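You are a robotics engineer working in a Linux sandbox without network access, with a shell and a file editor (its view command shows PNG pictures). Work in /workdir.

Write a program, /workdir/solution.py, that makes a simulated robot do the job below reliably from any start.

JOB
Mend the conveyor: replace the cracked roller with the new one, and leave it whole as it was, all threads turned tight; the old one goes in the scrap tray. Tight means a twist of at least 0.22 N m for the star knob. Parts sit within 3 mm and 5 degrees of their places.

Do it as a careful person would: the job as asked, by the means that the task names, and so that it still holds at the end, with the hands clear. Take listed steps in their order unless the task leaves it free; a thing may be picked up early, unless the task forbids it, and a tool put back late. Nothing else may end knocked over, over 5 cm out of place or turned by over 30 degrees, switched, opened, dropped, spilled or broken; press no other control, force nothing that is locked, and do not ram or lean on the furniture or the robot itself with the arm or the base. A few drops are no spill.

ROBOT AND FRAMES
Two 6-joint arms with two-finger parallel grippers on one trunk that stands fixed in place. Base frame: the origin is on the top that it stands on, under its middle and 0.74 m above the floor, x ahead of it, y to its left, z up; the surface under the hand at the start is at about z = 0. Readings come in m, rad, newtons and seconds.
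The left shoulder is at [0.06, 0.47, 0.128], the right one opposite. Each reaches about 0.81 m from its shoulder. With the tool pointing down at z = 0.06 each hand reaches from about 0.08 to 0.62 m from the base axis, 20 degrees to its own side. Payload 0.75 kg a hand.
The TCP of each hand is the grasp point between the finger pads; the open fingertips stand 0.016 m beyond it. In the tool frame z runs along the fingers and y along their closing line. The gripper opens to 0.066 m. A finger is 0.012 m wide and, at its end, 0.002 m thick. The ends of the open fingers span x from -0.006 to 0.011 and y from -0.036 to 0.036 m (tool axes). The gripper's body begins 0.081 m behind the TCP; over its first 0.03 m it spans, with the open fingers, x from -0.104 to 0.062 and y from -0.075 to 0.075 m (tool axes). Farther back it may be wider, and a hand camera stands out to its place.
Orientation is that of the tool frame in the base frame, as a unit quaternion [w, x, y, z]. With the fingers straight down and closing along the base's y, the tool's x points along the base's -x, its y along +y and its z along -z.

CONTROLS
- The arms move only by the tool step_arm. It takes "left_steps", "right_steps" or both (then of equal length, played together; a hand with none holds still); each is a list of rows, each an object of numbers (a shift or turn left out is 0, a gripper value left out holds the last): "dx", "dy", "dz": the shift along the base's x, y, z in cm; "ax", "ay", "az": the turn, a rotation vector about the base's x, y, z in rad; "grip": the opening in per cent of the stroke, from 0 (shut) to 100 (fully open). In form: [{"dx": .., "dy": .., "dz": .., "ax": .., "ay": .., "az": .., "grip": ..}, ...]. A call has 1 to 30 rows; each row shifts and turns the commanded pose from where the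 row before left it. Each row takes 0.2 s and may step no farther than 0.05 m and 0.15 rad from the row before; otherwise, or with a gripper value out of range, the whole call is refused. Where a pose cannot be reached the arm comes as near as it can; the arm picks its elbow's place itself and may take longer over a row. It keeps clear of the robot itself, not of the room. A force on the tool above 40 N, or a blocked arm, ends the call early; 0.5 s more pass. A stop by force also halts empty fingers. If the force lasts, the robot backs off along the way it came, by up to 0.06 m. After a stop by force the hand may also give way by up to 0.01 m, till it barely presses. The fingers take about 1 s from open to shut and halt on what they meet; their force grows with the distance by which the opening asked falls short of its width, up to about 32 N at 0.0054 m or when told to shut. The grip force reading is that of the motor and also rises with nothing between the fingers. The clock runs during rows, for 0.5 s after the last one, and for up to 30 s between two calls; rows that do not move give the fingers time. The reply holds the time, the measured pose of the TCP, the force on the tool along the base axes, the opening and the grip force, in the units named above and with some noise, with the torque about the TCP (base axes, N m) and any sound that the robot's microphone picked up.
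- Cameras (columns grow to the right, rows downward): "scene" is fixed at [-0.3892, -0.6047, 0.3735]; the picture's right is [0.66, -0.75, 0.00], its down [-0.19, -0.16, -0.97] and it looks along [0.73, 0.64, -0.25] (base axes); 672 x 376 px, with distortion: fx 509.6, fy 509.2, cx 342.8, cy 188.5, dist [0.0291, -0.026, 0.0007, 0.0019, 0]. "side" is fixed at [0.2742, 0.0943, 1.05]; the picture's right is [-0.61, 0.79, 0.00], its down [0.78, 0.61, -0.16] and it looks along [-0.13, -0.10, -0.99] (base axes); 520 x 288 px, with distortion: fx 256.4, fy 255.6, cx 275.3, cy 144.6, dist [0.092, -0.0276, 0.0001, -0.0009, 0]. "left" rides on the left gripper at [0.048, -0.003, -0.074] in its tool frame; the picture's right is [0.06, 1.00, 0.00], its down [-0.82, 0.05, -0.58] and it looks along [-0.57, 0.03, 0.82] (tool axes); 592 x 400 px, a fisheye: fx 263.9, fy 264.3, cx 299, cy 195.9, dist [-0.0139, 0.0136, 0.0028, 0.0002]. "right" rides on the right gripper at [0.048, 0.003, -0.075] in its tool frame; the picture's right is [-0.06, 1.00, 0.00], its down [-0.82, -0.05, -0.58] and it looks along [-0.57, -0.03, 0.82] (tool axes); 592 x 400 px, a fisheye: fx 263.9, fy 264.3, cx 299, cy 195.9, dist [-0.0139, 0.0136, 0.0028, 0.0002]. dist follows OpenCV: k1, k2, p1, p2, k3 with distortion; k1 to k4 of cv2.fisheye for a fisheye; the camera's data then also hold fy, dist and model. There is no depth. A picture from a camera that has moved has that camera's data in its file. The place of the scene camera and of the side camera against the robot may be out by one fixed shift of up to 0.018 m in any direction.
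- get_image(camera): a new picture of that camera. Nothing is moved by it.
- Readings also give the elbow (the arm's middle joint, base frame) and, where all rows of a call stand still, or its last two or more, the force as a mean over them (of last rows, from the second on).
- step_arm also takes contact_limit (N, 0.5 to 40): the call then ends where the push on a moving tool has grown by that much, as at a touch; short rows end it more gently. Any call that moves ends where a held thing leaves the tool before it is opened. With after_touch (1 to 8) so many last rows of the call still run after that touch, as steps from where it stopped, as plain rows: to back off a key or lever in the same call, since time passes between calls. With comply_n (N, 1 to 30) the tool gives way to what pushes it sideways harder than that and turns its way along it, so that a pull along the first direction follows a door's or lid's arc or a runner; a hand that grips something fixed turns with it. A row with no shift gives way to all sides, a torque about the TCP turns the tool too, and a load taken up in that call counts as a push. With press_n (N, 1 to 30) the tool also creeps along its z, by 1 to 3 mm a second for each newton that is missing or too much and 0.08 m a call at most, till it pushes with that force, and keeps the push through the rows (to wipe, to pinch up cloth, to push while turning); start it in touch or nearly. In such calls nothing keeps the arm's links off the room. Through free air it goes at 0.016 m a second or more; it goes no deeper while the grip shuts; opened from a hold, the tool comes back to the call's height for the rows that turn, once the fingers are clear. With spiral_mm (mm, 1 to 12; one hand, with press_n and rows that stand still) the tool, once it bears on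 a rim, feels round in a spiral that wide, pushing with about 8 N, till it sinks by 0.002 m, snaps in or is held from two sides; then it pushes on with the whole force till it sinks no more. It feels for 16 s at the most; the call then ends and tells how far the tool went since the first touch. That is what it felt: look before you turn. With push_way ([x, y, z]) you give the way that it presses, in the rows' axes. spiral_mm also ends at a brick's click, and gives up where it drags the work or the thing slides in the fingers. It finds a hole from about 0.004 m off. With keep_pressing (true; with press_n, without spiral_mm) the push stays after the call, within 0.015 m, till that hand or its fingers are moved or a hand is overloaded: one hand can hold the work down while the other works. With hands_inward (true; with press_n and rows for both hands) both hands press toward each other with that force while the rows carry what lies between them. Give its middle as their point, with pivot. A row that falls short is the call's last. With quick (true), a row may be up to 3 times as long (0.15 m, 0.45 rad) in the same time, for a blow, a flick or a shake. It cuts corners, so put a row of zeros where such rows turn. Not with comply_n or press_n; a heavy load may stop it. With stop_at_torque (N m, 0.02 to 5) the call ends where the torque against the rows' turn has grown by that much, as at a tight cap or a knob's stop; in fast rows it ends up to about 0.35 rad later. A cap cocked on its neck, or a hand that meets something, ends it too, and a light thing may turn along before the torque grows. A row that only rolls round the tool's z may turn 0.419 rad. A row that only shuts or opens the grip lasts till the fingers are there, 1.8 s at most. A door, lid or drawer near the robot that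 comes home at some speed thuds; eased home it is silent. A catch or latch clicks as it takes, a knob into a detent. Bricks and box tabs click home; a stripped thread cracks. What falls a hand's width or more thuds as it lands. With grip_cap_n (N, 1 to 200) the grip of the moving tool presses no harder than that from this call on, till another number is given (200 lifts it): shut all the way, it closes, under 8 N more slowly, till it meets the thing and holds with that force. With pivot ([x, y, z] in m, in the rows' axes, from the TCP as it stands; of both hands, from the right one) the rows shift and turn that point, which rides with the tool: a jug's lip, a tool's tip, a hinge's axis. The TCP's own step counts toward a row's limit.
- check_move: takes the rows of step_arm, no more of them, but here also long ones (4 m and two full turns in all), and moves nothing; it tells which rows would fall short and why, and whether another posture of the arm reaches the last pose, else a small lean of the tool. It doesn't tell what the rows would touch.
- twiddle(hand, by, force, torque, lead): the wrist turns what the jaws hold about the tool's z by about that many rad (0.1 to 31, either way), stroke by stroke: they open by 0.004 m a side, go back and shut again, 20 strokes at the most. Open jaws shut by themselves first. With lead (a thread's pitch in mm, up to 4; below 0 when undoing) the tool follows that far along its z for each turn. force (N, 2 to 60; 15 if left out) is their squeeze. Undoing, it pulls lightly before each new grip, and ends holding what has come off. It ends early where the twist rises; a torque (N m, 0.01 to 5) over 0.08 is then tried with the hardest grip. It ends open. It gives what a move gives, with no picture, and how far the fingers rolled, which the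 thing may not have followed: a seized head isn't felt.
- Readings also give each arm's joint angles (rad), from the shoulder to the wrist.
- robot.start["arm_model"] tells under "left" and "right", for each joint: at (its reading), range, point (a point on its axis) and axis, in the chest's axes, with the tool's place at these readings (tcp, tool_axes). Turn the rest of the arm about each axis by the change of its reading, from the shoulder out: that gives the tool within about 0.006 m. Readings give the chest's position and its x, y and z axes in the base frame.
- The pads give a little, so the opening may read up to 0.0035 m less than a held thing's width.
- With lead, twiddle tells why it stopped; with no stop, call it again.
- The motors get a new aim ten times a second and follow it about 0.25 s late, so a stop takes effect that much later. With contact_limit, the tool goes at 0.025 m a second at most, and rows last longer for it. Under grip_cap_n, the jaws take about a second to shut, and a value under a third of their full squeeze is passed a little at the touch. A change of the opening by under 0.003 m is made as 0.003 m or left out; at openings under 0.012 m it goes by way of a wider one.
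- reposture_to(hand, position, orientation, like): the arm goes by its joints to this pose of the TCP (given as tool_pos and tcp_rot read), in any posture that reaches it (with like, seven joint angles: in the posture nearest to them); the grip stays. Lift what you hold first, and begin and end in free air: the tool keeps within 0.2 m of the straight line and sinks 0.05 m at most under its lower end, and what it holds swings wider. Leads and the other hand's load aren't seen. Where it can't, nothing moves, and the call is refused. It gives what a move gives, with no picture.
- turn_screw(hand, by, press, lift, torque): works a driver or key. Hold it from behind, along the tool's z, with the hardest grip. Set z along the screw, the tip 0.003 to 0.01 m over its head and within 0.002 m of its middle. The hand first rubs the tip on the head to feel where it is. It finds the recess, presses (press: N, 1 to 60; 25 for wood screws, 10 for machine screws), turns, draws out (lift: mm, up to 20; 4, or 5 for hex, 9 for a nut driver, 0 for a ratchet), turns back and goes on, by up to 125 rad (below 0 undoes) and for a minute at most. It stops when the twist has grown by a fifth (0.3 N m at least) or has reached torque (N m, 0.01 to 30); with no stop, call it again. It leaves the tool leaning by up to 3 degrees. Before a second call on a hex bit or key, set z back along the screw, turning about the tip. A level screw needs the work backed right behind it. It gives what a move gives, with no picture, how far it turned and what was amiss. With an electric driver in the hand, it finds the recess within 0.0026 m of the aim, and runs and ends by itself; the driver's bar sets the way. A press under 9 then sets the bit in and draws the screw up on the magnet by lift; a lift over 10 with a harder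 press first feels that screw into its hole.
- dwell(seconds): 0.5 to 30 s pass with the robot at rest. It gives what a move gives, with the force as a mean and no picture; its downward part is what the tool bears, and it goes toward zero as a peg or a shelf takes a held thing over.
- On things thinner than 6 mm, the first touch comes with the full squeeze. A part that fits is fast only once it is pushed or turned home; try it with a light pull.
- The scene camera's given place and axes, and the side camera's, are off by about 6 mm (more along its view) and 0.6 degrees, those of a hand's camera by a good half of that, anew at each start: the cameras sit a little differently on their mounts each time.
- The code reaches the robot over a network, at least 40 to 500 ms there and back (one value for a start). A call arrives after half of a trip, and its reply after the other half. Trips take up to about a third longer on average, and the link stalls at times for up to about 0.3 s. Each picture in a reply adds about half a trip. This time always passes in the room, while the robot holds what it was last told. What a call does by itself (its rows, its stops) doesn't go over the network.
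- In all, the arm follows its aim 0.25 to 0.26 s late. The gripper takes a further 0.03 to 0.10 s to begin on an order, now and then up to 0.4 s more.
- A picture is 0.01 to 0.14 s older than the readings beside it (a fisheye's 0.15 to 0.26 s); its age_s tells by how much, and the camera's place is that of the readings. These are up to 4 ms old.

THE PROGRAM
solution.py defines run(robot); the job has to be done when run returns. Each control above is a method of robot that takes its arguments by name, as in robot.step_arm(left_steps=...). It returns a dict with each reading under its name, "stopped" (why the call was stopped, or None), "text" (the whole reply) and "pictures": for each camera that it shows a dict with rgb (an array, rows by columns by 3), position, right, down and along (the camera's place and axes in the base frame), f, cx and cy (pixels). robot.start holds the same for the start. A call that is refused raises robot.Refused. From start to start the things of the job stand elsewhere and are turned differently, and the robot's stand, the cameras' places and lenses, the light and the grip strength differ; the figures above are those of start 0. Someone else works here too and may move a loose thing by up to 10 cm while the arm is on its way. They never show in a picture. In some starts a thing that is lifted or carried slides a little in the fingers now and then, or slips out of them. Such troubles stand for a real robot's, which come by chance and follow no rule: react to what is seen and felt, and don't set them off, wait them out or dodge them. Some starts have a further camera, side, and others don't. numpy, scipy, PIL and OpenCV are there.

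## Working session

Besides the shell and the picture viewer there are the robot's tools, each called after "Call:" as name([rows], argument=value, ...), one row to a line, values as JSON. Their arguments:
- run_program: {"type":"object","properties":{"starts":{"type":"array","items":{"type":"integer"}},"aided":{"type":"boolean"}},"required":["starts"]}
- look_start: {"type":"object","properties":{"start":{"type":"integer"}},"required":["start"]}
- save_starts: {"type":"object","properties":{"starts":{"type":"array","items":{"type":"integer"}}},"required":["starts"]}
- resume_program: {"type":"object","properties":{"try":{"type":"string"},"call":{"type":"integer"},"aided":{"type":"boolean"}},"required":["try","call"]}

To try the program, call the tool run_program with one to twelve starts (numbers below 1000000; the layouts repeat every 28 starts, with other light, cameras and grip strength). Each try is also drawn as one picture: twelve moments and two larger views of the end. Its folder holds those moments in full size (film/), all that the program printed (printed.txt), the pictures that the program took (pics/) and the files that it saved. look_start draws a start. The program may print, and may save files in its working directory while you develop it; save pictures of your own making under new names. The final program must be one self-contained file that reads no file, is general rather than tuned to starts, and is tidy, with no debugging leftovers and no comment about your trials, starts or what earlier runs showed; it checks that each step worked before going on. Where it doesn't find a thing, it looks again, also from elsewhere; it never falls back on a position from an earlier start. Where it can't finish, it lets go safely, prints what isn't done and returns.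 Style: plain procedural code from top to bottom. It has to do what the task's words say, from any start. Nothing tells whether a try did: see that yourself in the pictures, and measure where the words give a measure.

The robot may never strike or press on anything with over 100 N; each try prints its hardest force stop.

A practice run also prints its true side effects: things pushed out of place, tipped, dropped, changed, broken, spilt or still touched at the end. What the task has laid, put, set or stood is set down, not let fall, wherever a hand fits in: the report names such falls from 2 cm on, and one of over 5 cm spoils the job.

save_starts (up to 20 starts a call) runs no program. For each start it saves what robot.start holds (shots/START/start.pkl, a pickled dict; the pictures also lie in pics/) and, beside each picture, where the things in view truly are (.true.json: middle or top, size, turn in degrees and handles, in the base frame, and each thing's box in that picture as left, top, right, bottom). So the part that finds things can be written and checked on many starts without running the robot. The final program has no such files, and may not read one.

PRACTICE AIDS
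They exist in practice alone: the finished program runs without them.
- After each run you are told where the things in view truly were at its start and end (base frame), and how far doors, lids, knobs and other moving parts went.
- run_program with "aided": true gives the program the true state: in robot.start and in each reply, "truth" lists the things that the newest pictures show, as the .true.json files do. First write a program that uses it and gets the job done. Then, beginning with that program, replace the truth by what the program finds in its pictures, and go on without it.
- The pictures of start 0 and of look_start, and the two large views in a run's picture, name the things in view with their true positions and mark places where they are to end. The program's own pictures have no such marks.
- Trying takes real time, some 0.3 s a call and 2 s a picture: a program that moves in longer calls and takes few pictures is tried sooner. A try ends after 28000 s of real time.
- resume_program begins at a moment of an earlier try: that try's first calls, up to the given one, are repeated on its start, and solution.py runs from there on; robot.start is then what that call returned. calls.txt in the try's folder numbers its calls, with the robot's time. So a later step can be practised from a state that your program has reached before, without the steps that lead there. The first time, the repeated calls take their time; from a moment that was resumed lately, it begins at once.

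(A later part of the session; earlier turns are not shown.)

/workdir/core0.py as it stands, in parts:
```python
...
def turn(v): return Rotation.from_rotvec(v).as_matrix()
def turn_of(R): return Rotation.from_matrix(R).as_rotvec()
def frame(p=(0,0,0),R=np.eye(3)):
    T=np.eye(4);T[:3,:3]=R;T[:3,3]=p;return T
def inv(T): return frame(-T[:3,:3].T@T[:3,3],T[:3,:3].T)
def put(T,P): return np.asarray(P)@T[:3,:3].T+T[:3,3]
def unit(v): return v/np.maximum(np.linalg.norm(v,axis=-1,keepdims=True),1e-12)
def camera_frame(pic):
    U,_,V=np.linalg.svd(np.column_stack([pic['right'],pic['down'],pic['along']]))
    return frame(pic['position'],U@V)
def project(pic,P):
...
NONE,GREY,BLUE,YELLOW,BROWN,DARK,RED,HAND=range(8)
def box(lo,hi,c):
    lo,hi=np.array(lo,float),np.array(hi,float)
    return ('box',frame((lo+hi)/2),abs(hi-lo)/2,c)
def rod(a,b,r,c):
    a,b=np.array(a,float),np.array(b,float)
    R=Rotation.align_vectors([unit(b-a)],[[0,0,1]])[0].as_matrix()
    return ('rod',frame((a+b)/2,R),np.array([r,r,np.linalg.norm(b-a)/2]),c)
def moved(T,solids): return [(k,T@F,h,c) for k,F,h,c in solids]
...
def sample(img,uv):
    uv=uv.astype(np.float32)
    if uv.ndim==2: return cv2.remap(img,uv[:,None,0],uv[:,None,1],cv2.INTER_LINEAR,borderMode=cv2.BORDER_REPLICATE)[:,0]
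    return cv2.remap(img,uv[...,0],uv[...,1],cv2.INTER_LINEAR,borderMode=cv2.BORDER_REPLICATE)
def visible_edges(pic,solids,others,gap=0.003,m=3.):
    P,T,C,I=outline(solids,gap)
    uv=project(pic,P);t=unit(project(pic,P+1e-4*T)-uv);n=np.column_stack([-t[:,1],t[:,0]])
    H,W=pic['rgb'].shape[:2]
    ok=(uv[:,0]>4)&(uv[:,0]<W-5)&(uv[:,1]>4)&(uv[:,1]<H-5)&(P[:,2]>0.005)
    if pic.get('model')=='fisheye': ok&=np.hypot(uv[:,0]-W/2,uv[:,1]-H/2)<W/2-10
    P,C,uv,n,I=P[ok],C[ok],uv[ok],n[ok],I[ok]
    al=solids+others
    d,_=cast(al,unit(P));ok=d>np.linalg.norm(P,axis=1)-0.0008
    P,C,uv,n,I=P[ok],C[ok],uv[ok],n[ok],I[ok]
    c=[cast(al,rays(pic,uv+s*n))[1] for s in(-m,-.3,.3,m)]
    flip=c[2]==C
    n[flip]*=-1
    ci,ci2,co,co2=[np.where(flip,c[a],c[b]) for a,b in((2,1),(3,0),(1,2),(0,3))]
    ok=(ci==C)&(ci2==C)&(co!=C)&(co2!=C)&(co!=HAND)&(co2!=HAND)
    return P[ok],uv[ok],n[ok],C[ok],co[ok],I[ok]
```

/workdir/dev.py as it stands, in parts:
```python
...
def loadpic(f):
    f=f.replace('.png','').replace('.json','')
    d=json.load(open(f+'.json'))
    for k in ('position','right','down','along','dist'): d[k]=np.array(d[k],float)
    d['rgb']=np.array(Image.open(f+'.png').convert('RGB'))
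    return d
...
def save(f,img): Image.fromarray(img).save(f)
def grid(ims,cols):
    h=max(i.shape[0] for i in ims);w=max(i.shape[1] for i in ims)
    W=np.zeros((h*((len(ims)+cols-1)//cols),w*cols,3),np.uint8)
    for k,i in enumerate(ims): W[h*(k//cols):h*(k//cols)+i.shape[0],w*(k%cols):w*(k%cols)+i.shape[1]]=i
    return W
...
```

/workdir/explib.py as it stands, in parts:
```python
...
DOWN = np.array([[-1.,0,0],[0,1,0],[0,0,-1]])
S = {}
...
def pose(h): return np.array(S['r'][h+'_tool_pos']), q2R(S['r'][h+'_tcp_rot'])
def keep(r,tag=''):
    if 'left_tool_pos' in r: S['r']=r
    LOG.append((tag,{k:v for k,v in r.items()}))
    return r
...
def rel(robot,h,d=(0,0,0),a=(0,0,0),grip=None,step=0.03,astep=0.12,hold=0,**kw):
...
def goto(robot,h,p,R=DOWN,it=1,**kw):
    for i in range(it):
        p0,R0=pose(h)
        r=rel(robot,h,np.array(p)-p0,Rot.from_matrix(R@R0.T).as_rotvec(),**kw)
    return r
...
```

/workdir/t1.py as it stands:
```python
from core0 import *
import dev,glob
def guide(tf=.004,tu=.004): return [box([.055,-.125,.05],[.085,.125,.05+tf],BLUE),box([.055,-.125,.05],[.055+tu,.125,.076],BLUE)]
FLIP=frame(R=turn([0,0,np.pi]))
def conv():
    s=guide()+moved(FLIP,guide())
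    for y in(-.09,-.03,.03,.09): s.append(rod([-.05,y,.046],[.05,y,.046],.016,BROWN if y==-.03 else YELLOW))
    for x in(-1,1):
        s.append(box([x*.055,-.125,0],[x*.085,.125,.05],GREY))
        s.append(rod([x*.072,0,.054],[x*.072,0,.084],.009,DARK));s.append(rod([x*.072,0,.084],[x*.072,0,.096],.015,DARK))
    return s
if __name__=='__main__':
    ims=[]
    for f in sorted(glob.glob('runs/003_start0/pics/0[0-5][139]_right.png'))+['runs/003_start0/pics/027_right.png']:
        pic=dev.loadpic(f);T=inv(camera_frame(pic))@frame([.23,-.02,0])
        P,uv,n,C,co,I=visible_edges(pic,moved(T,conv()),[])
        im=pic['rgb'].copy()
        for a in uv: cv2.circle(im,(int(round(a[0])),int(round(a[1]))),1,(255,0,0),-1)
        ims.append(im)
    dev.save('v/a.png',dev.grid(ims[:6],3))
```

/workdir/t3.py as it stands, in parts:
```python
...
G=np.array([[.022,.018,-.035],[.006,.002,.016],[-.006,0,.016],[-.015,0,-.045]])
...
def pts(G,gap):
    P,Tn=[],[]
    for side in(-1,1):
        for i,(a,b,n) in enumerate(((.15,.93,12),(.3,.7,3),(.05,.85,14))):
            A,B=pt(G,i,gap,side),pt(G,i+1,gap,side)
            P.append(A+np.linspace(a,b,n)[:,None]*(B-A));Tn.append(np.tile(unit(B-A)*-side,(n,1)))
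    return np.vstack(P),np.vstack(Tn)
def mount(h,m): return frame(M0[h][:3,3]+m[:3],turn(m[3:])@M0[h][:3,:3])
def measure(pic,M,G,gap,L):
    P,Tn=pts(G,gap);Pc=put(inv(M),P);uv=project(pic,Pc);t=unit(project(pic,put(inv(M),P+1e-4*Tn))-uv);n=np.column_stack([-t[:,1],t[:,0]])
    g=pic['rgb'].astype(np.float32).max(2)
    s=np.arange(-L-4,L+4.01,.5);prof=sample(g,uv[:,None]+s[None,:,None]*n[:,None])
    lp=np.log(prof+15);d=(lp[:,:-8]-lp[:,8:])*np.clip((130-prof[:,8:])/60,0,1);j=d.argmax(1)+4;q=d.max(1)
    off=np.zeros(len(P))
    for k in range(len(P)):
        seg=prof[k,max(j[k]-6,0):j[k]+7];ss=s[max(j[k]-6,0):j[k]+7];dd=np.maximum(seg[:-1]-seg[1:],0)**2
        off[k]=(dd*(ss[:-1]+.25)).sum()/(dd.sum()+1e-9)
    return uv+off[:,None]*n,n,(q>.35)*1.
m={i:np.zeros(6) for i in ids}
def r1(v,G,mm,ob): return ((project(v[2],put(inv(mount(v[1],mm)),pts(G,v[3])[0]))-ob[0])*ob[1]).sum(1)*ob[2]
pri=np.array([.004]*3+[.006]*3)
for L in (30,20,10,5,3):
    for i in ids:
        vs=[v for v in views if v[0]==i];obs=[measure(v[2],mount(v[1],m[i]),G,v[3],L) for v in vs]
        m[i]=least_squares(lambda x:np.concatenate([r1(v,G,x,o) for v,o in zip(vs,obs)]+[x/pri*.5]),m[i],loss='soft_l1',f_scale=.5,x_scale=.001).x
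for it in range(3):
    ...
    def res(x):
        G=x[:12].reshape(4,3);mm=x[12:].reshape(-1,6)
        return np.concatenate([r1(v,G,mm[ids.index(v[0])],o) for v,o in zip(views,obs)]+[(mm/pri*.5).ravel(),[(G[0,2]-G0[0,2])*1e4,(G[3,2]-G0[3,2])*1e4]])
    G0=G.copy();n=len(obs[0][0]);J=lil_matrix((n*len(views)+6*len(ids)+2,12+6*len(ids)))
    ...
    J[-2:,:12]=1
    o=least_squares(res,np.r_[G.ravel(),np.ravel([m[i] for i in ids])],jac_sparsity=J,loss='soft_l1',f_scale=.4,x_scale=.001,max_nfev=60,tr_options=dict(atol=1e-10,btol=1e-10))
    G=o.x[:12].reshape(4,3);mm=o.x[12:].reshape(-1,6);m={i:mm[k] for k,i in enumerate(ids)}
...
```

View /workdir/v/a.png

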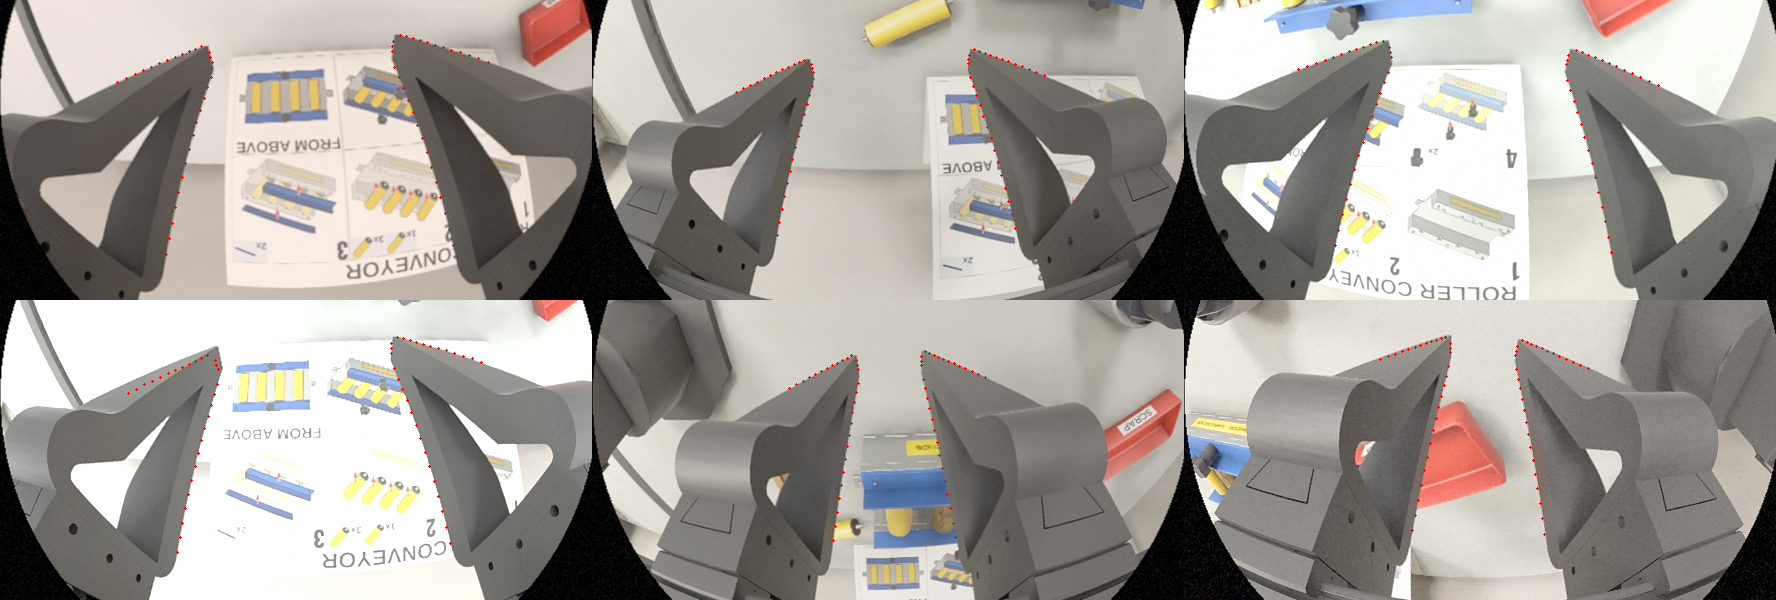

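```bash
cd /workdir; python3 - <<'E'
s=open('t3.py').read()
s=s.replace("lp=np.log(prof+15);d=(lp[:,:-8]-lp[:,8:])*np.clip((130-prof[:,8:])/60,0,1)","lp=np.log(prof+15);ref=np.percentile(g,75);d=(lp[:,:-8]-lp[:,8:])*np.clip((.8*ref-prof[:,8:])/(.3*ref),0,1)*np.clip((prof[:,:-8]-.4*ref)/(.3*ref),0,1)")
s=s.replace("(q>.35)*1.","(q>.2)*1.")
s=s.replace("def r1(v,G,mm,ob): return ((project(v[2],put(inv(mount(v[1],mm)),pts(G,v[3])[0]))-ob[0])*ob[1]).sum(1)*ob[2]",
"SC=[3.]\ndef r1(v,G,mm,ob):\n    r=((project(v[2],put(inv(mount(v[1],mm)),pts(G,v[3])[0]))-ob[0])*ob[1]).sum(1)*ob[2]\n    return np.sign(r)*SC[0]*np.sqrt(np.log1p((r/SC[0])**2))")
s=s.replace("for L in (30,20,10,5,3):\n","G=np.array([[16.73, 18.7, -23.06], [8.88, 0.47, 17.22], [-0.95, 0.04, 16.11], [-27.12, 7.22, -56.73]])/1000\nfor L in (30,20,10,5,3):\n    SC[0]=L/6\n")
s=s.replace("loss='soft_l1',f_scale=.5,","").replace("loss='soft_l1',f_scale=.4,","").replace("max_nfev=60","max_nfev=40")
s=s.replace("(G[3,2]-G0[3,2])*1e4]","(G[3,2]-G0[3,2])*1e4]")
open('t3.py','w').write(s)
E
time python3 t3.py
```

```text
left [ 0.04797 -0.00292 -0.07514] [-0.4901 -0.4611  1.4591]
right [ 0.04796  0.00282 -0.07458] [-0.4688 -0.498   1.5748]
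[  5.3  38.4 -23.1   5.    0.1  15.7  -5.    0.1  16.3 -17.1   0.7 -56.7
   2.    0.2  -3.5]
[[16.87, 18.63, -23.06], [8.87, 0.59, 17.51], [-0.67, -0.08, 15.74], [-27.16, 7.29, -56.73]] med 0.08731717167427798 0.2533381229416187
[[16.86, 18.65, -23.06], [8.88, 0.58, 17.5], [-0.67, -0.08, 15.72], [-27.16, 7.29, -56.73]] med 0.08704182241690654 0.25605785875822856
[[16.87, 18.63, -23.06], [8.88, 0.58, 17.48], [-0.67, -0.08, 15.73], [-27.17, 7.29, -56.73]] med 0.0882361813334792 0.2574333158246381
mean [ 0.   -0.02 -0.   -1.17  0.    0.87] std [3.14 2.13 3.85 4.52 2.69 3.9 ] max [ 6.7  5.5 12.1 10.6  6.9  8.5]
[((0, 'left'), [3.3, -0.8, -8.0]), ((0, 'right'), [-4.6, -0.3, 7.2]), ((1, 'left'), [-0.6, -0.8, -4.3]), ((1, 'right'), [6.6, 1.7, -4.7]), ((2, 'left'), [0.4, 1.2, 1.4]), ((2, 'right'), [-0.2, 3.0, 1.9])]
real	0m26.833s
user	0m26.748s
sys	0m0.243s
```

```bash
cd /workdir; cat >> core0.py <<'E'

FINGER=np.array([[16.87,18.63,-23.06],[8.88,.58,17.48],[-.67,-.08,15.73],[-27.17,7.29,-56.73]])/1000
def prepare(pic):
    rgb=pic['rgb'].astype(np.float32);top=rgb.max(2)
    px=rgb[::3,::3].reshape(-1,3);hi=px.max(1)
    grey=px[(hi>60)&(hi<250)&(px.min(1)>.72*hi)]
    gain=1/np.median(grey/grey.mean(1,keepdims=True),0) if len(grey)>50 else np.ones(3)
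    pic['level']=level=float(np.percentile(top,80))
    pic['img']=cv2.GaussianBlur(rgb*gain.astype(np.float32),(0,0),.5)
    pic['T']=camera_frame(pic)
    return pic
def ramp(x,a,b): return np.clip((x-a)/(b-a),0,1)
def colours(pic,rgb):
    r,g,b=rgb[...,0],rgb[...,1],rgb[...,2]
    out=np.zeros(rgb.shape[:-1]+(8,),np.float32)
    warm=(np.minimum(r,g)-b)/(np.minimum(r,g)+b+30)
    red=(r-g)/(r+g+30)
    out[...,BLUE]=ramp((b-r)/(b+r+30),.04,.2)
    out[...,YELLOW]=ramp(warm,.08,.4)*ramp(red,.25,.15)
    out[...,BROWN]=ramp((r-b)/(r+b+30),.08,.3)*ramp(red,.3,.2)
    out[...,RED]=ramp(red,.15,.35)
    out[...,DARK]=ramp(rgb.max(-1)/pic['level'],.6,.3)*(1-out[...,[BLUE,BROWN,RED]].max(-1))
    return out
def hand_mask(pic,mount,gap):
    H,W=pic['rgb'].shape[:2];mask=np.zeros((H,W),np.uint8)
    K=np.vstack([[.035,.15,-.04],[.03,.045,-.037],[.026,.012,-.04],FINGER,[-.03,.008,-.08],[-.03,.1,-.12]])
    for side in(-1,1):
        P=(K+[0,gap/2,0])*[1,side,1]
        P=np.vstack([np.linspace(a,b,8) for a,b in zip(P,P[1:])])
        uv=project(pic,put(inv(mount),P))
        uv=np.vstack([uv,[W/2+side*W,2*H]])
        cv2.fillPoly(mask,[np.round(uv).astype(np.int32)],1)
        Q=(FINGER+[0,gap/2,0])*[1,side,1]
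        Q=np.vstack([Q[0]+.45*(Q[0]-Q[1]),Q[1:]]);Q=np.vstack([np.linspace(a,b,8) for a,b in zip(Q,Q[1:])])
        cv2.fillPoly(mask,[np.round(project(pic,put(inv(mount),Q))).astype(np.int32)],1)
    yy,xx=np.mgrid[:H,:W];mask[np.hypot(xx-pic['cx'],yy-pic['cy'])>W/2-6]=1
    return cv2.dilate(mask,np.ones((7,7),np.uint8))
def unmasked(pic,uv):
    if 'mask' not in pic: return np.ones(uv.shape[:-1],bool)
    return sample(pic['mask'],uv)==0
def seek(pic,uv,n,cin,cout,reach):
    s=np.arange(-reach-3,reach+3.01,.5);at=uv[:,None]+s[None,:,None]*n[:,None]
    t=np.column_stack([-n[:,1],n[:,0]])[:,None]
    rgb=(sample(pic['img'],at+t)+sample(pic['img'],at)+sample(pic['img'],at-t))/3
    c=colours(pic,rgb);i=np.arange(len(uv))
    d=c[i,:,cin]-c[i,:,cout]
    k=len(s)-12
    step=sum(d[:,6+a:6+a+k]-d[:,6-a:6-a+k] for a in(1,2,4,6))/4
    step=step*ramp(c[i,:,cin][:,11:11+k],.1,.5)*unmasked(pic,at[:,6:6+k])
    j=(step*(1-.25*(s[6:-6]/reach)**2)).argmax(1);q=step[i,j]
    win=j[:,None]+np.arange(13);seg=rgb[i[:,None],win]
    way=seg[:,-2:].mean(1)-seg[:,:2].mean(1)
    slope=np.maximum((np.diff(seg,axis=1)*way[:,None]).sum(2),0)**2
    off=(slope*(s[win][:,:-1]+.25)).sum(1)/(slope.sum(1)+1e-9)
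    return uv+off[:,None]*n,ramp(q,.12,.35)
def nudge(x,pivot): 
    R=turn(x[3:]);return frame(pivot+x[:3]-R@pivot,R)
def fit(pic,T,solids,others=(),sig=(.01,.05),reaches=(12,6,3,2),pivot=None,use=(BLUE,YELLOW,BROWN),axes=np.eye(3),gap=.003):
    """T: body in camera frame"""
    pivot=T[:3,3] if pivot is None else pivot
    sig=np.repeat(sig,3) if len(sig)==2 else np.array(sig)
    B=np.kron(np.eye(2),axes)*sig
    x=np.zeros(6);info=dict(n=0,share=0,rms=9,sd=np.ones(6))
    for reach in reaches:
        N=nudge(B@x,pivot)
        P,uv,n,ci,co,I=visible_edges(pic,moved(N@T,solids),list(others),gap)
        ok=np.isin(ci,use)&unmasked(pic,uv)
        if ok.sum()<8: break
        P,uv,n,ci,co,I=put(inv(N),P[ok]),uv[ok],n[ok],ci[ok],co[ok],I[ok]
        seen,w=seek(pic,uv,n,ci,co,reach)
        def res(x): return ((project(pic,put(nudge(B@x,pivot),P))-seen)*n).sum(1)
        for scale in np.array([.5,.35,.25,.2,.2])*reach:
            r=res(x);J=np.column_stack([(res(x+e)-r)/1e-3 for e in np.eye(6)*1e-3])
            u=w/(1+(r/scale)**2)**2/max(1.,scale)**2/2
            A=J.T@(J*u[:,None])+np.eye(6)
            x=x-np.linalg.solve(A,J.T@(u*r)+x)
        r=res(x);good=(w>.3)&(abs(r)<1.2)
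        info=dict(n=int(good.sum()),share=good.mean(),rms=np.sqrt(np.mean(r[good]**2)) if good.any() else 9,sd=np.sqrt(np.diag(np.linalg.inv(A)))*sig,seen=seen,good=good,uv=uv,r=r,I=I,P=P,nrm=n,w=w)
    return nudge(B@x,pivot)@T,info
def slide(pic,T,solids,others=(),span=.14,use=(BLUE,YELLOW,BROWN)):
    P,uv,n,ci,co,I=visible_edges(pic,moved(T,solids),list(others),.005)
    ok=np.isin(ci,use);P,n,ci=P[ok],n[ok],ci[ok]
    if len(P)<8: return T
    maps=cv2.GaussianBlur(colours(pic,pic['img']),(0,0),2.)
    H,W=maps.shape[:2];best=(-1,T)
    def at(uv): return maps[np.clip(uv[:,1],0,H-1).astype(int),np.clip(uv[:,0],0,W-1).astype(int),ci]
    for a in np.arange(-span,span+1e-6,.014):
        for b in np.arange(-span,span+1e-6,.014):
            N=frame(R=turn([a,b,0]));uv=project(pic,put(N,P))
            s=((at(uv+4*n)-at(uv-4*n))*unmasked(pic,uv)).sum()*(1-.15*(a*a+b*b)/span**2)
            if s>best[0]: best=(s,N@T)
    return best[1]
E
cat > t4.py <<'E'
from core0 import *
import dev,glob,pickle,time
from t1 import conv
G,m,M0=pickle.load(open('mounts.pkl','rb'))
def mount(s,h): return frame(M0[h][:3,3]+m[s,h][:3],turn(m[s,h][3:])@M0[h][:3,:3])
def draw(pic,info):
    im=pic['rgb'].copy()
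    if 'mask' in pic: im[pic['mask']>0]=im[pic['mask']>0]//2+np.array([0,40,0],np.uint8)
    if 'uv' in info:
        for a,g in zip(info['uv'],info['good']): cv2.circle(im,(int(round(a[0])),int(round(a[1]))),1,(0,255,0) if g else (255,0,0),-1)
    return im
if __name__=='__main__':
    ims=[];M=mount(0,'right');out=[]
    for f in sorted(glob.glob('runs/003_start0/pics/*_right.png')):
        t=time.time()
        pic=prepare(dev.loadpic(f));pic['mask']=hand_mask(pic,M,.0661)
        read=pic['T']@inv(M0['right']);W=frame([.23,-.02,0])
        T=inv(read@M)@W
        T=slide(pic,T,conv())
        T,info=fit(pic,T,conv(),pivot=inv(M)[:3,3])
        true=W@inv(T)@inv(M)
        print(f[-13:],info['n'],round(info['share'],2),round(info['rms'],2),'dp',((true[:3,3]-read[:3,3])*1000).round(1),'dR',np.degrees(turn_of(true[:3,:3]@read[:3,:3].T)).round(2),(info['sd']*1000).round(2),round(time.time()-t,2))
        ims.append(draw(pic,info));out.append((f,T))
    pickle.dump(out,open('fits.pkl','wb'))
    dev.save('v/a.png',dev.grid(ims,3))
E
python3 t4.py
```

```text
000_right.png 194 0.34 0.38 dp [-9.2  4.5 -9.1] dR [-0.79  3.95 -0.42] [ 3.83  5.55  6.85 30.63 19.86  9.67] 0.32
003_right.png 155 0.21 0.35 dp [-10.8  -6.9  -1.7] dR [-5.51  6.21 -2.75] [ 2.61  3.33  3.37 27.31 16.61  5.7 ] 0.3
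011_right.png 72 0.14 0.45 dp [-10.4 -11.4  -2. ] dR [-5.35  4.77 -3.4 ] [ 1.32  1.09  1.51 14.77 12.6   4.58] 0.27
019_right.png 67 0.12 0.52 dp [  6.2 -12.5   3.2] dR [-1.79 -4.85 -1.18] [ 1.67  4.56  1.84 34.44 14.09  6.79] 0.3
027_right.png 45 0.16 0.36 dp [-10.5  -6.1  -4.5] dR [-0.67  7.05 -4.41] [ 1.47  2.04  3.85 21.84 19.17 12.38] 0.26
035_right.png 32 0.08 0.48 dp [-8.7  4.8 -4.8] dR [5.55 6.71 2.8 ] [ 3.18  2.92  4.7  47.35 42.96 20.58] 0.24
043_right.png 101 0.12 0.48 dp [-8.2 -0.4 11.1] dR [-4.6   3.33  4.23] [ 2.24  0.73  1.21  6.3  15.28  7.96] 0.34
051_right.png 74 0.14 0.48 dp [ 15.3 -13.5  -7. ] dR [-4.18 -3.5  -0.5 ] [ 3.27  2.09  2.04 14.51 25.11 10.46] 0.28
059_right.png 94 0.13 0.52 dp [-13.1 -12.3   0.6] dR [-5.48  4.13  4.55] [ 1.73  1.21  0.7  10.11 13.95  8.62] 0.3
```

View /workdir/v/a.png

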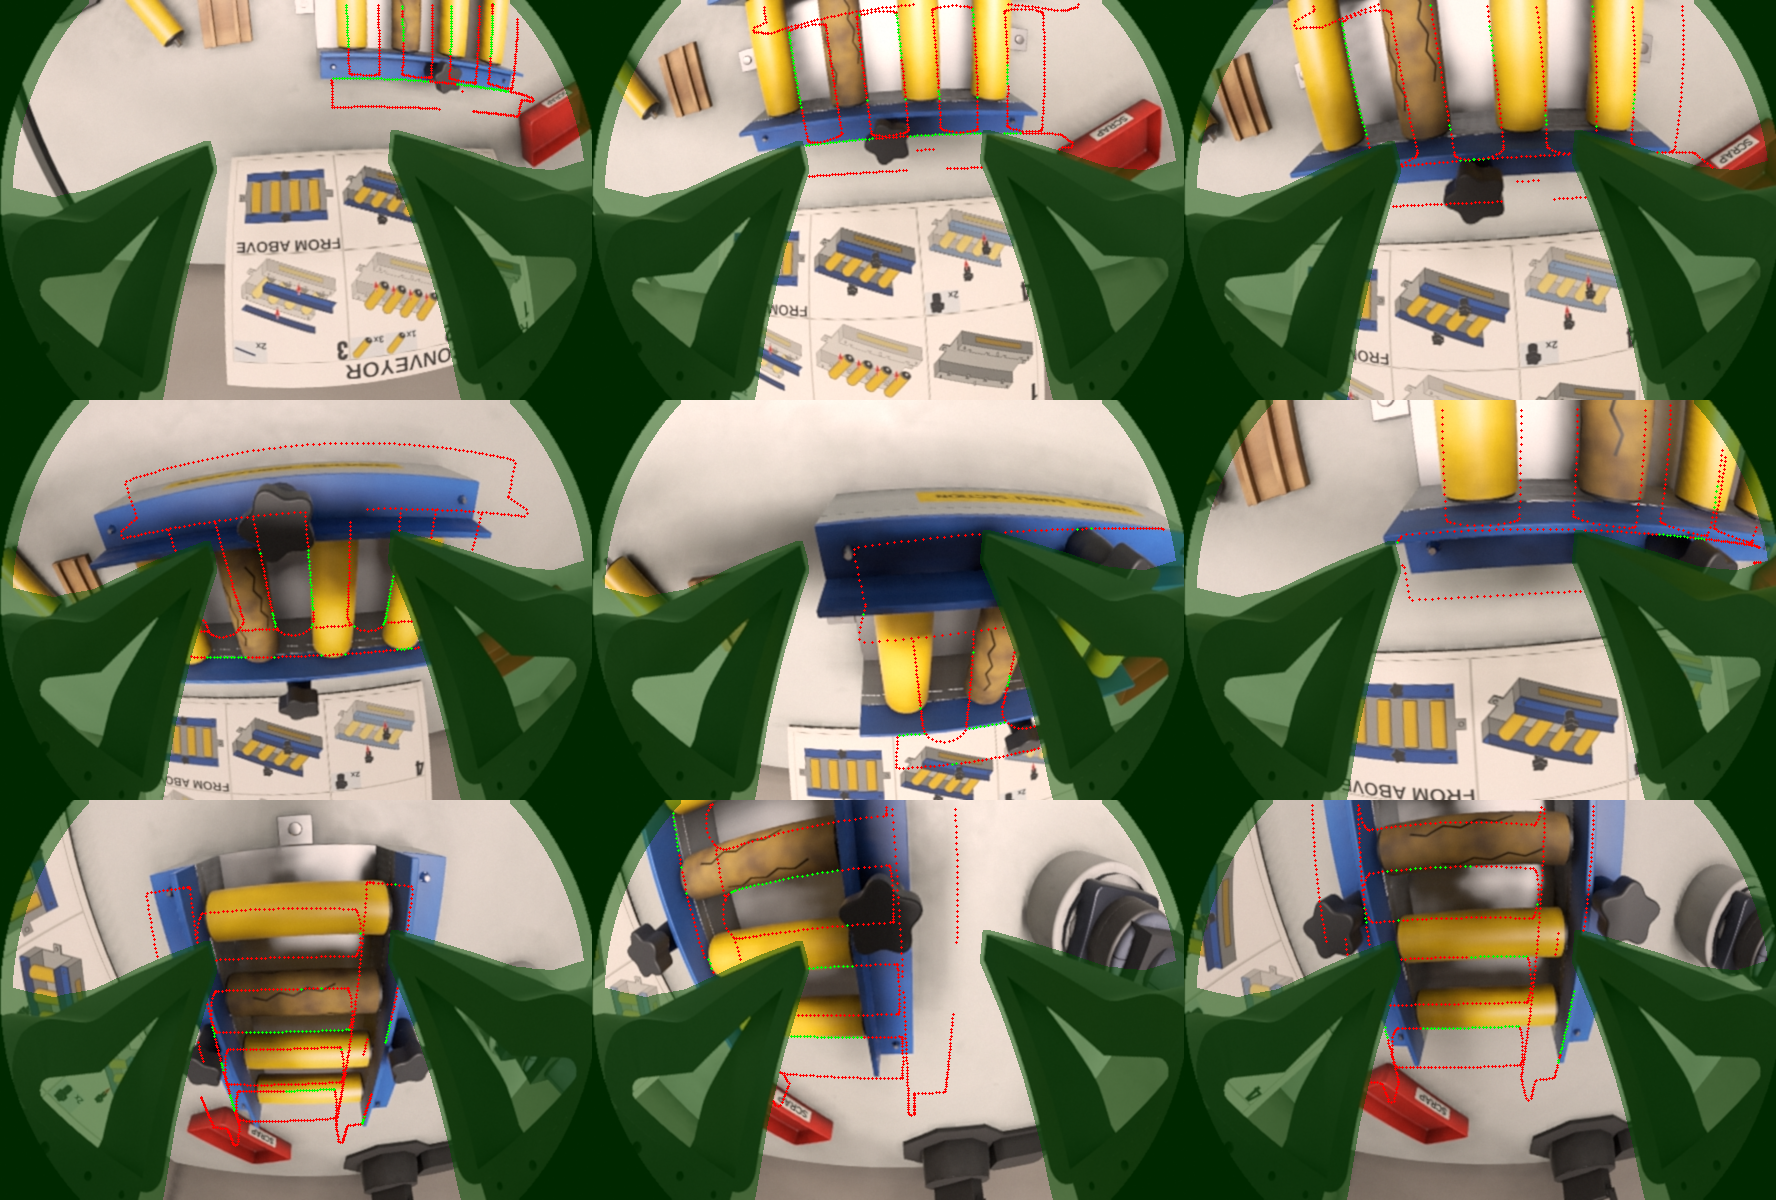

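```bash
cd /workdir; sed -i 's/    n\[flip\]\*=-1/    n[~flip]*=-1/' core0.py; python3 t4.py
```

```text
000_right.png 402 0.79 0.45 dp [-2.   8.4 -0.5] dR [ 1.21 -2.12  0.07] [ 1.41  1.95  2.88 11.64  6.83  4.12] 0.3
003_right.png 499 0.89 0.5 dp [-2.7  4.3  0.9] dR [ 1.77 -1.78 -0.05] [0.76 0.72 0.75 6.21 4.36 2.14] 0.28
011_right.png 432 0.9 0.49 dp [-4.2  8.5 -1.4] dR [ 1.51 -1.91  0.12] [0.35 0.32 0.43 4.73 3.17 1.49] 0.28
019_right.png 478 0.92 0.46 dp [-4.6  8.8 -1.3] dR [ 1.92 -0.84  0.16] [0.48 0.28 0.27 2.81 3.92 1.45] 0.28
027_right.png 301 0.89 0.45 dp [-5.1  8.6 -0.5] dR [ 1.71 -0.73  0.23] [0.35 0.14 0.44 3.19 4.98 1.94] 0.27
035_right.png 271 0.8 0.47 dp [-2.4  7.6 -0.1] dR [ 1.01 -1.84  0.03] [0.17 0.2  0.4  5.96 3.52 1.51] 0.23
043_right.png 636 0.73 0.45 dp [-4.1  8.9 -1.4] dR [ 1.7  -1.69  0.29] [0.47 0.24 0.21 1.77 3.52 2.26] 0.33
051_right.png 336 0.9 0.5 dp [-5.5  9.4 -2.1] dR [ 2.06 -0.85  0.23] [0.29 0.69 0.35 5.46 3.23 3.08] 0.25
059_right.png 466 0.74 0.48 dp [-4.5  9.1 -1.8] dR [ 1.93 -1.4   0.26] [0.51 0.28 0.2  2.6  3.9  2.36] 0.34
```

```bash
cd /workdir; cat > t5.py <<'E'
from core0 import *
from t4 import *
from scipy.optimize import least_squares
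fits=pickle.load(open('fits.pkl','rb'))[1:]
names='tf tu xi xo hl top z0 rl rr rz'.split()
g0=np.array([.004,.004,.055,.085,.125,.076,.05,.05,.016,.046])
FLIP=frame(R=turn([0,0,np.pi]))
def conv(g):
    tf,tu,xi,xo,hl,top,z0,rl,rr,rz=g
    gd=[box([xi,-hl,z0],[xo,hl,z0+tf],BLUE),box([xi,-hl,z0],[xi+tu,hl,top],BLUE)]
    s=gd+moved(FLIP,gd)
    for y in(-.09,-.03,.03,.09): s.append(rod([-rl,y,rz],[rl,y,rz],rr,BROWN if y==-.03 else YELLOW))
    for x in(-1,1):
        s.append(box([x*xi,-hl,0],[x*xo,hl,z0],GREY))
        s.append(rod([x*.072,0,.054],[x*.072,0,.084],.009,DARK));s.append(rod([x*.072,0,.084],[x*.072,0,.096],.015,DARK))
    return s
M=mount(0,'right');pics=[]
for f,T in fits:
    pic=prepare(dev.loadpic(f));pic['mask']=hand_mask(pic,M,.0661);pics.append(pic)
Ts=[T for f,T in fits];g=g0.copy()
for it in range(3):
    obs=[]
    for k,pic in enumerate(pics):
        Ts[k],info=fit(pic,Ts[k],conv(g),reaches=(3,2))
        sol=moved(Ts[k],conv(g));good=(info['w']>.3)
        I=info['I'][good];P=info['P'][good]
        P=put(inv(Ts[k]),P)
        # recompute local normalised coords
        P,uv,n,ci,co,I=visible_edges(pic,sol,[]);ok=np.isin(ci,(BLUE,YELLOW,BROWN))&unmasked(pic,uv)
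        P,uv,n,ci,co,I=[a[ok] for a in(P,uv,n,ci,co,I)]
        seen,w=seek(pic,uv,n,ci,co,2.5)
        loc=np.array([put(inv(sol[i][1]),p)/sol[i][2] for p,i in zip(P,I)])
        obs.append((loc,I,seen,n,w,ci))
    def res(x):
        s=conv(x[:10]/1000);F=np.array([a[1] for a in s]);Hh=np.array([a[2] for a in s]);r=[]
        for k,(loc,I,seen,n,w,ci) in enumerate(obs):
            P=np.einsum('nij,nj->ni',F[I,:3,:3],loc*Hh[I])+F[I,:3,3]
            P=put(nudge(x[12+6*k:18+6*k]/1000,Ts[k][:3,3])@Ts[k],P)
            r.append((((project(pics[k],P)-seen)*n).sum(1)+np.where(ci==BLUE,x[10],x[11]))*w)
        return np.concatenate(r+[(x[[4,5]]-[125,76])*100])
    o=least_squares(res,np.r_[g*1000,0,0,np.zeros(6*len(pics))],loss='cauchy',f_scale=.4)
    g=o.x[:10]/1000;print(dict(zip(names,o.x[:10].round(2).tolist())),o.x[10:12].round(2),np.median(abs(o.fun)))
E
python3 t5.py
```

```text
{'tf': 3.63, 'tu': 4.02, 'xi': 55.13, 'xo': 85.08, 'hl': 125.0, 'top': 76.0, 'z0': 50.72, 'rl': 50.27, 'rr': 15.83, 'rz': 46.46} [0.27 0.16] 0.20743410426775394
{'tf': 3.59, 'tu': 4.06, 'xi': 55.1, 'xo': 85.1, 'hl': 125.0, 'top': 76.0, 'z0': 50.75, 'rl': 50.28, 'rr': 15.82, 'rz': 46.41} [0.31 0.15] 0.208071036147921
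{'tf': 3.58, 'tu': 4.07, 'xi': 55.1, 'xo': 85.11, 'hl': 125.0, 'top': 76.0, 'z0': 50.76, 'rl': 50.28, 'rr': 15.82, 'rz': 46.4} [0.32 0.15] 0.20861564818113096
```

```bash
cd /workdir; cat > e3.py <<'E'
def run(robot):
    keep(robot.start)
    out=open('o.txt','w')
    h='right'
    goto(robot,'left',[0.28,0.25,0.25])
    P=np.array([0.2,-0.03,0.15])
    goto(robot,h,P)
    cmd=P.copy()
    def sh(tag):
        p,R=pose(h); r=S['r']
        print(tag,r['time'],'cmd',((cmd-P)*1000).round(1),'err',((p-cmd)*1000).round(1),np.degrees(Rot.from_matrix(R@DOWN.T).as_rotvec()).round(2),r[h+'_contact_force'],file=out)
    sh('go')
    for i in range(2): keep(robot.dwell(seconds=0.5)); sh('dwell')
    for d in ([0,0,.05],[0,0,-.05],[.03,0,0],[-.03,0,0],[0,.03,0],[0,-.03,0]):
        rel(robot,h,d); cmd+=d; sh('step')
        for i in range(2): keep(robot.dwell(seconds=0.7)); sh('  dwell')
    for ax in range(3):
        for s in [1]*5+[-1]*6:
            d=np.eye(3)[ax]*s*.001
            rel(robot,h,d,hold=1); cmd+=d; sh('small')
    out.close()
E
cat explib.py e3.py > solution.py
```

```text
(no output)
```

Call:
run_program(starts=[0])

```text
start 0: the program ran to its end; ended at 58 s after 55 calls; force stops 0; side effects: none; picture: runs/005_start0/film.png
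truly, at the start (base frame, m): yellow roller middle [0.23, 0.07, 0.046], turned -90.0 degrees; yellow roller middle [0.23, 0.01, 0.046], turned -90.0 degrees; new roller middle [0.205, -0.339, 0.016], turned -60.0 degrees; yellow roller middle [0.23, -0.11, 0.046], turned -90.0 degrees; side guide middle [0.3, -0.02, 0.063], turned -90.0 degrees; side guide middle [0.16, -0.02, 0.063], turned 90.0 degrees; star knob middle [0.302, -0.021, 0.075], turned -90.0 degrees; star knob middle [0.158, -0.021, 0.075], turned -90.0 degrees; cracked roller middle [0.23, -0.05, 0.046], turned -90.0 degrees; scrap top [0.36, 0.293, 0.004], turned -60.0 degrees; scrap tray middle [0.36, 0.293, 0.018], turned -60.0 degrees; leaflet middle [0.523, -0.06, 0.133], turned -90.0 degrees
truly, at the end (base frame, m): yellow roller middle [0.23, 0.07, 0.046], turned -90.0 degrees; yellow roller middle [0.23, 0.01, 0.046], turned -90.0 degrees; new roller middle [0.205, -0.339, 0.016], turned -60.0 degrees; yellow roller middle [0.23, -0.11, 0.046], turned -90.0 degrees; side guide middle [0.3, -0.02, 0.063], turned -90.0 degrees; side guide middle [0.16, -0.02, 0.063], turned 90.0 degrees; star knob middle [0.302, -0.021, 0.075], turned -90.0 degrees; star knob middle [0.158, -0.021, 0.075], turned -90.0 degrees; cracked roller middle [0.23, -0.05, 0.046], turned -90.0 degrees; scrap top [0.36, 0.293, 0.004], turned -60.0 degrees; scrap tray middle [0.36, 0.293, 0.018], turned -60.0 degrees; leaflet middle [0.523, -0.06, 0.133], turned -90.0 degrees
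```

```bash
cd /workdir; cat runs/005_start0/o.txt | sed 's/  */ /g'
```

```text
go 3.9 cmd [0. 0. 0.] err [ 0. -6.5 -1.1] [-0.69 -0.11 0.34] [-1.1, -4.5, -0.6]
dwell 4.9 cmd [0. 0. 0.] err [ 0.1 -6. -0.9] [-0.57 -0.11 0.11] [-0.6, -3.8, -1.2]
dwell 6.0 cmd [0. 0. 0.] err [ 0.2 -5.8 -1. ] [-0.57 -0.11 0.11] [-0.9, -4.2, -0.6]
step 6.9 cmd [ 0. 0. 50.] err [ 1.2 -3. -4.9] [-0.57 -0.11 0. ] [-1.4, -3.9, -3.0]
 dwell 8.2 cmd [ 0. 0. 50.] err [ 1.4 -2.9 -4.1] [-0.57 -0.23 0. ] [-2.1, -4.4, -1.8]
 dwell 9.4 cmd [ 0. 0. 50.] err [ 1.4 -2.8 -3.9] [-0.57 -0.23 0.11] [-2.2, -3.8, -2.7]
step 10.4 cmd [0. 0. 0.] err [ 1.4 -1.6 3.4] [ 0.23 -0.34 0.23] [0.5, 0.6, 1.2]
 dwell 11.6 cmd [0. 0. 0.] err [ 1.3 -1.6 2.9] [ 0.11 -0.34 0.23] [-0.5, 1.6, 1.5]
 dwell 12.9 cmd [0. 0. 0.] err [ 1.3 -1.7 2.6] [ 0.11 -0.34 0.23] [-0.4, 0.6, 1.1]
step 13.6 cmd [30. 0. 0.] err [ 0.1 -4.1 -3.7] [-0.34 -0.23 -0.23] [-2.4, -5.0, -1.5]
 dwell 14.9 cmd [30. 0. 0.] err [ 0.4 -3.3 -2.6] [-0.34 -0.23 -0.11] [-1.1, -4.3, -0.3]
 dwell 16.1 cmd [30. 0. 0.] err [ 0.5 -3.1 -2.6] [-0.34 -0.23 -0.11] [-0.3, -4.4, -0.9]
step 16.9 cmd [0. 0. 0.] err [ -1.1 -0.5 -10.9] [-1.26 0.11 0.23] [1.3, 6.8, 1.7]
 dwell 18.1 cmd [0. 0. 0.] err [ -1.2 -0.8 -10.6] [-1.26 0.11 0.11] [2.2, 5.9, 1.4]
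 dwell 19.4 cmd [0. 0. 0.] err [ -1.2 -1. -10.5] [-1.26 0.11 0.11] [1.9, 5.3, 0.7]
step 20.1 cmd [ 0. 30. 0.] err [ 0. -4.7 -2.7] [-0.34 -0.23 -0.11] [-1.2, -5.4, -1.3]
 dwell 21.4 cmd [ 0. 30. 0.] err [ 0.4 -3.7 -2.4] [-0.34 -0.34 -0.11] [-1.5, -5.7, -1.4]
 dwell 22.6 cmd [ 0. 30. 0.] err [ 0.4 -3.6 -2.3] [-0.23 -0.34 -0.11] [-0.3, -5.3, -1.5]
step 23.4 cmd [0. 0. 0.] err [-2.6 0.1 -9.1] [-1.15 0. -0.23] [2.0, 5.0, 0.3]
 dwell 24.7 cmd [0. 0. 0.] err [ -2.6 -1. -10.2] [-1.15 0. -0.11] [0.6, 3.9, 0.6]
 dwell 25.9 cmd [0. 0. 0.] err [ -2.6 -1.1 -10. ] [-1.15 0. -0.11] [0.1, 3.8, 0.0]
small 26.9 cmd [1. 0. 0.] err [-2.4 -1.5 -9.9] [-1.15 0. -0.11] [1.3, 3.3, -0.9]
small 27.8 cmd [2. 0. 0.] err [-3.1 -1.6 -9.7] [-1.15 0. -0.11] [0.3, 1.8, -1.0]
small 28.8 cmd [3. 0. 0.] err [-2. -2.1 -9.2] [-1.15 0. -0.11] [0.6, 0.4, -1.5]
small 29.8 cmd [4. 0. 0.] err [-3. -2.1 -8.9] [-1.15 0. -0.11] [-0.7, 1.8, -0.7]
small 30.7 cmd [5. 0. 0.] err [-3. -2.6 -8.7] [-1.15 0. -0.11] [0.1, -0.8, -1.9]
small 31.7 cmd [4. 0. 0.] err [-2. -2.7 -8.4] [-1.15 0. -0.11] [-0.8, -1.9, -1.1]
small 32.6 cmd [3. 0. 0.] err [-0.7 -2.5 -8. ] [-1.15 0. -0.11] [-0.7, -0.9, -3.0]
small 33.6 cmd [2. 0. 0.] err [ 0.3 -2.4 -7.8] [-1.15 0. -0.11] [1.3, 2.3, -0.3]
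small 34.5 cmd [1. 0. 0.] err [ 0.8 -2.2 -7.6] [-1.03 0. -0.23] [-0.6, 0.0, -1.1]
small 35.5 cmd [0. 0. 0.] err [ 0.8 -2.2 -7.4] [-1.03 0. -0.23] [-0.3, 0.6, -1.6]
small 36.5 cmd [-1. 0. 0.] err [ 0.3 -1.5 -7.4] [-1.03 0. -0.23] [-0.1, 2.9, -0.9]
small 37.4 cmd [-1. 1. 0.] err [ 0.2 -2.5 -7.3] [-1.03 0. -0.23] [0.9, 2.2, -1.1]
small 38.4 cmd [-1. 2. 0.] err [-0.7 -2.9 -6.6] [-0.92 -0.11 -0.23] [-0.5, -2.0, -1.5]
small 39.3 cmd [-1. 3. 0.] err [-1.6 -3.2 -5.5] [-0.8 -0.11 -0.23] [-1.0, -2.6, -1.5]
small 40.3 cmd [-1. 4. 0.] err [-1.1 -2.9 -3.9] [-0.57 -0.23 -0.23] [-1.7, -3.4, -2.1]
small 41.3 cmd [-1. 5. 0.] err [-1. -3.3 -2.4] [-0.34 -0.23 -0.11] [-1.7, -5.0, -1.3]
small 42.2 cmd [-1. 4. 0.] err [-1. -2.2 -2.3] [-0.34 -0.23 -0.11] [-1.0, -3.1, -1.1]
small 43.2 cmd [-1. 3. 0.] err [-1. -1.1 -2.3] [-0.34 -0.23 -0.11] [-0.4, 1.4, 0.6]
small 44.1 cmd [-1. 2. 0.] err [-1. -0.2 -2.4] [-0.34 -0.23 -0.11] [1.0, 3.0, 1.9]
small 45.1 cmd [-1. 1. 0.] err [-1.2 0.2 -3.5] [-0.46 -0.23 -0.11] [0.7, 3.3, 1.7]
small 46.1 cmd [-1. 0. 0.] err [-1.7 -0.4 -5.6] [-0.92 -0.11 -0.11] [0.6, 6.2, 0.3]
small 47.0 cmd [-1. -1. 0.] err [-1.7 0.5 -5.6] [-0.92 -0.11 -0.11] [1.6, 5.1, 1.2]
small 48.0 cmd [-1. -1. 1.] err [-1.7 0.4 -6.6] [-0.92 -0.11 -0.11] [1.3, 5.0, 1.0]
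small 49.0 cmd [-1. -1. 2.] err [-1.7 0.3 -7.5] [-0.92 -0.11 -0.23] [1.2, 3.4, 0.4]
small 49.9 cmd [-1. -1. 3.] err [-1.7 0.2 -8.5] [-0.92 -0.11 -0.23] [1.3, 4.1, 0.2]
small 50.9 cmd [-1. -1. 4.] err [-1.6 -0.2 -9.4] [-0.92 -0.11 -0.23] [1.4, 2.7, -0.6]
small 51.8 cmd [-1. -1. 5.] err [ -1.7 -0.8 -10.3] [-1.15 0. -0.11] [-0.9, 0.2, -1.5]
small 52.8 cmd [-1. -1. 4.] err [-1.7 -0.8 -9. ] [-1.15 0. -0.11] [-0.3, 1.1, -1.4]
small 53.8 cmd [-1. -1. 3.] err [-1.6 -0.8 -7.8] [-1.15 0. -0.11] [1.4, 3.1, -0.2]
small 54.7 cmd [-1. -1. 2.] err [-1.6 -0.9 -6.6] [-1.15 0. -0.11] [0.7, 3.4, -0.4]
small 55.7 cmd [-1. -1. 1.] err [-1.5 -0.4 -5.6] [-0.92 -0.11 -0.11] [1.6, 4.8, 1.0]
small 56.6 cmd [-1. -1. 0.] err [-1.4 -0.2 -4.4] [-0.8 -0.11 -0.11] [0.6, 2.5, 0.5]
small 57.6 cmd [-1. -1. -1.] err [-1.2 -0.1 -4. ] [-0.69 -0.11 -0.11] [0.7, 4.1, 0.4]
```

```bash
cd /workdir; cat > kin0.py <<'E'

JOINTS=[0,1,3,4,5,6]
def forward(model,q):
    T=frame(model['chest']);axes=[];points=[]
    for j,a in zip(JOINTS,q):
        w=unit(np.array(model['axis'][j]));p=np.array(model['point'][j])
        axes.append(T[:3,:3]@w);points.append(put(T,p))
        R=turn(w*(a-model['at'][j]));T=T@frame(p-R@p,R)
    U,_,V=np.linalg.svd(np.array(model['tool_axes']).T)
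    T=T@frame(model['tcp'],U@V)
    J=np.array([np.r_[np.cross(w,T[:3,3]-p),w] for w,p in zip(axes,points)]).T
    return T,J
def apart(A,B): return np.r_[B[:3,3]-A[:3,3],turn_of(B[:3,:3]@A[:3,:3].T)]
E
cat > e4.py <<'E'
def run(robot):
    keep(robot.start)
    out=open('o.txt','w')
    h='right'
    model=dict(robot.start['arm_model'][h],chest=robot.start['chest position'])
    goto(robot,'left',[0.28,0.25,0.25])
    goto(robot,h,np.array([0.2,-0.05,0.18]))
    keep(robot.dwell(seconds=1))
    def qq(): return np.array(S['r'][h+'_joint angles'])[JOINTS]
    qc=qq();q0=qc.copy()
    T,J=forward(model,qc);p,R=pose(h);print(apart(T,frame(p,R)),file=out)
    data=[]
    for s in [30,2,2,2,2]+[-3]*18+[3]*18+[-15,-30,-1,-1,-1,-1,-1,-1,60,0,0,-15,0,0,0]:
        dq=s*.001*np.array([1,1,-1,1,1,1])
        d=apart(forward(model,qc)[0],forward(model,qc+dq)[0]);qc=qc+dq
        rel(robot,h,d[:3],d[3:],hold=1,step=.05,astep=.15)
        T,J=forward(model,qq());p,R=pose(h)
        qf=qq()+np.linalg.lstsq(np.vstack([J[:3]/1e-4,np.eye(6)/.001]),np.r_[(p-T[:3,3])/1e-4,np.zeros(6)],rcond=None)[0]
        data.append(np.r_[qc-q0,qq()-q0,qf-q0,p-T[:3,3]])
    np.save('d.npy',data)
    out.close()
E
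cat core0.py kin0.py explib.py e4.py > solution.py
```

```text
(no output)
```

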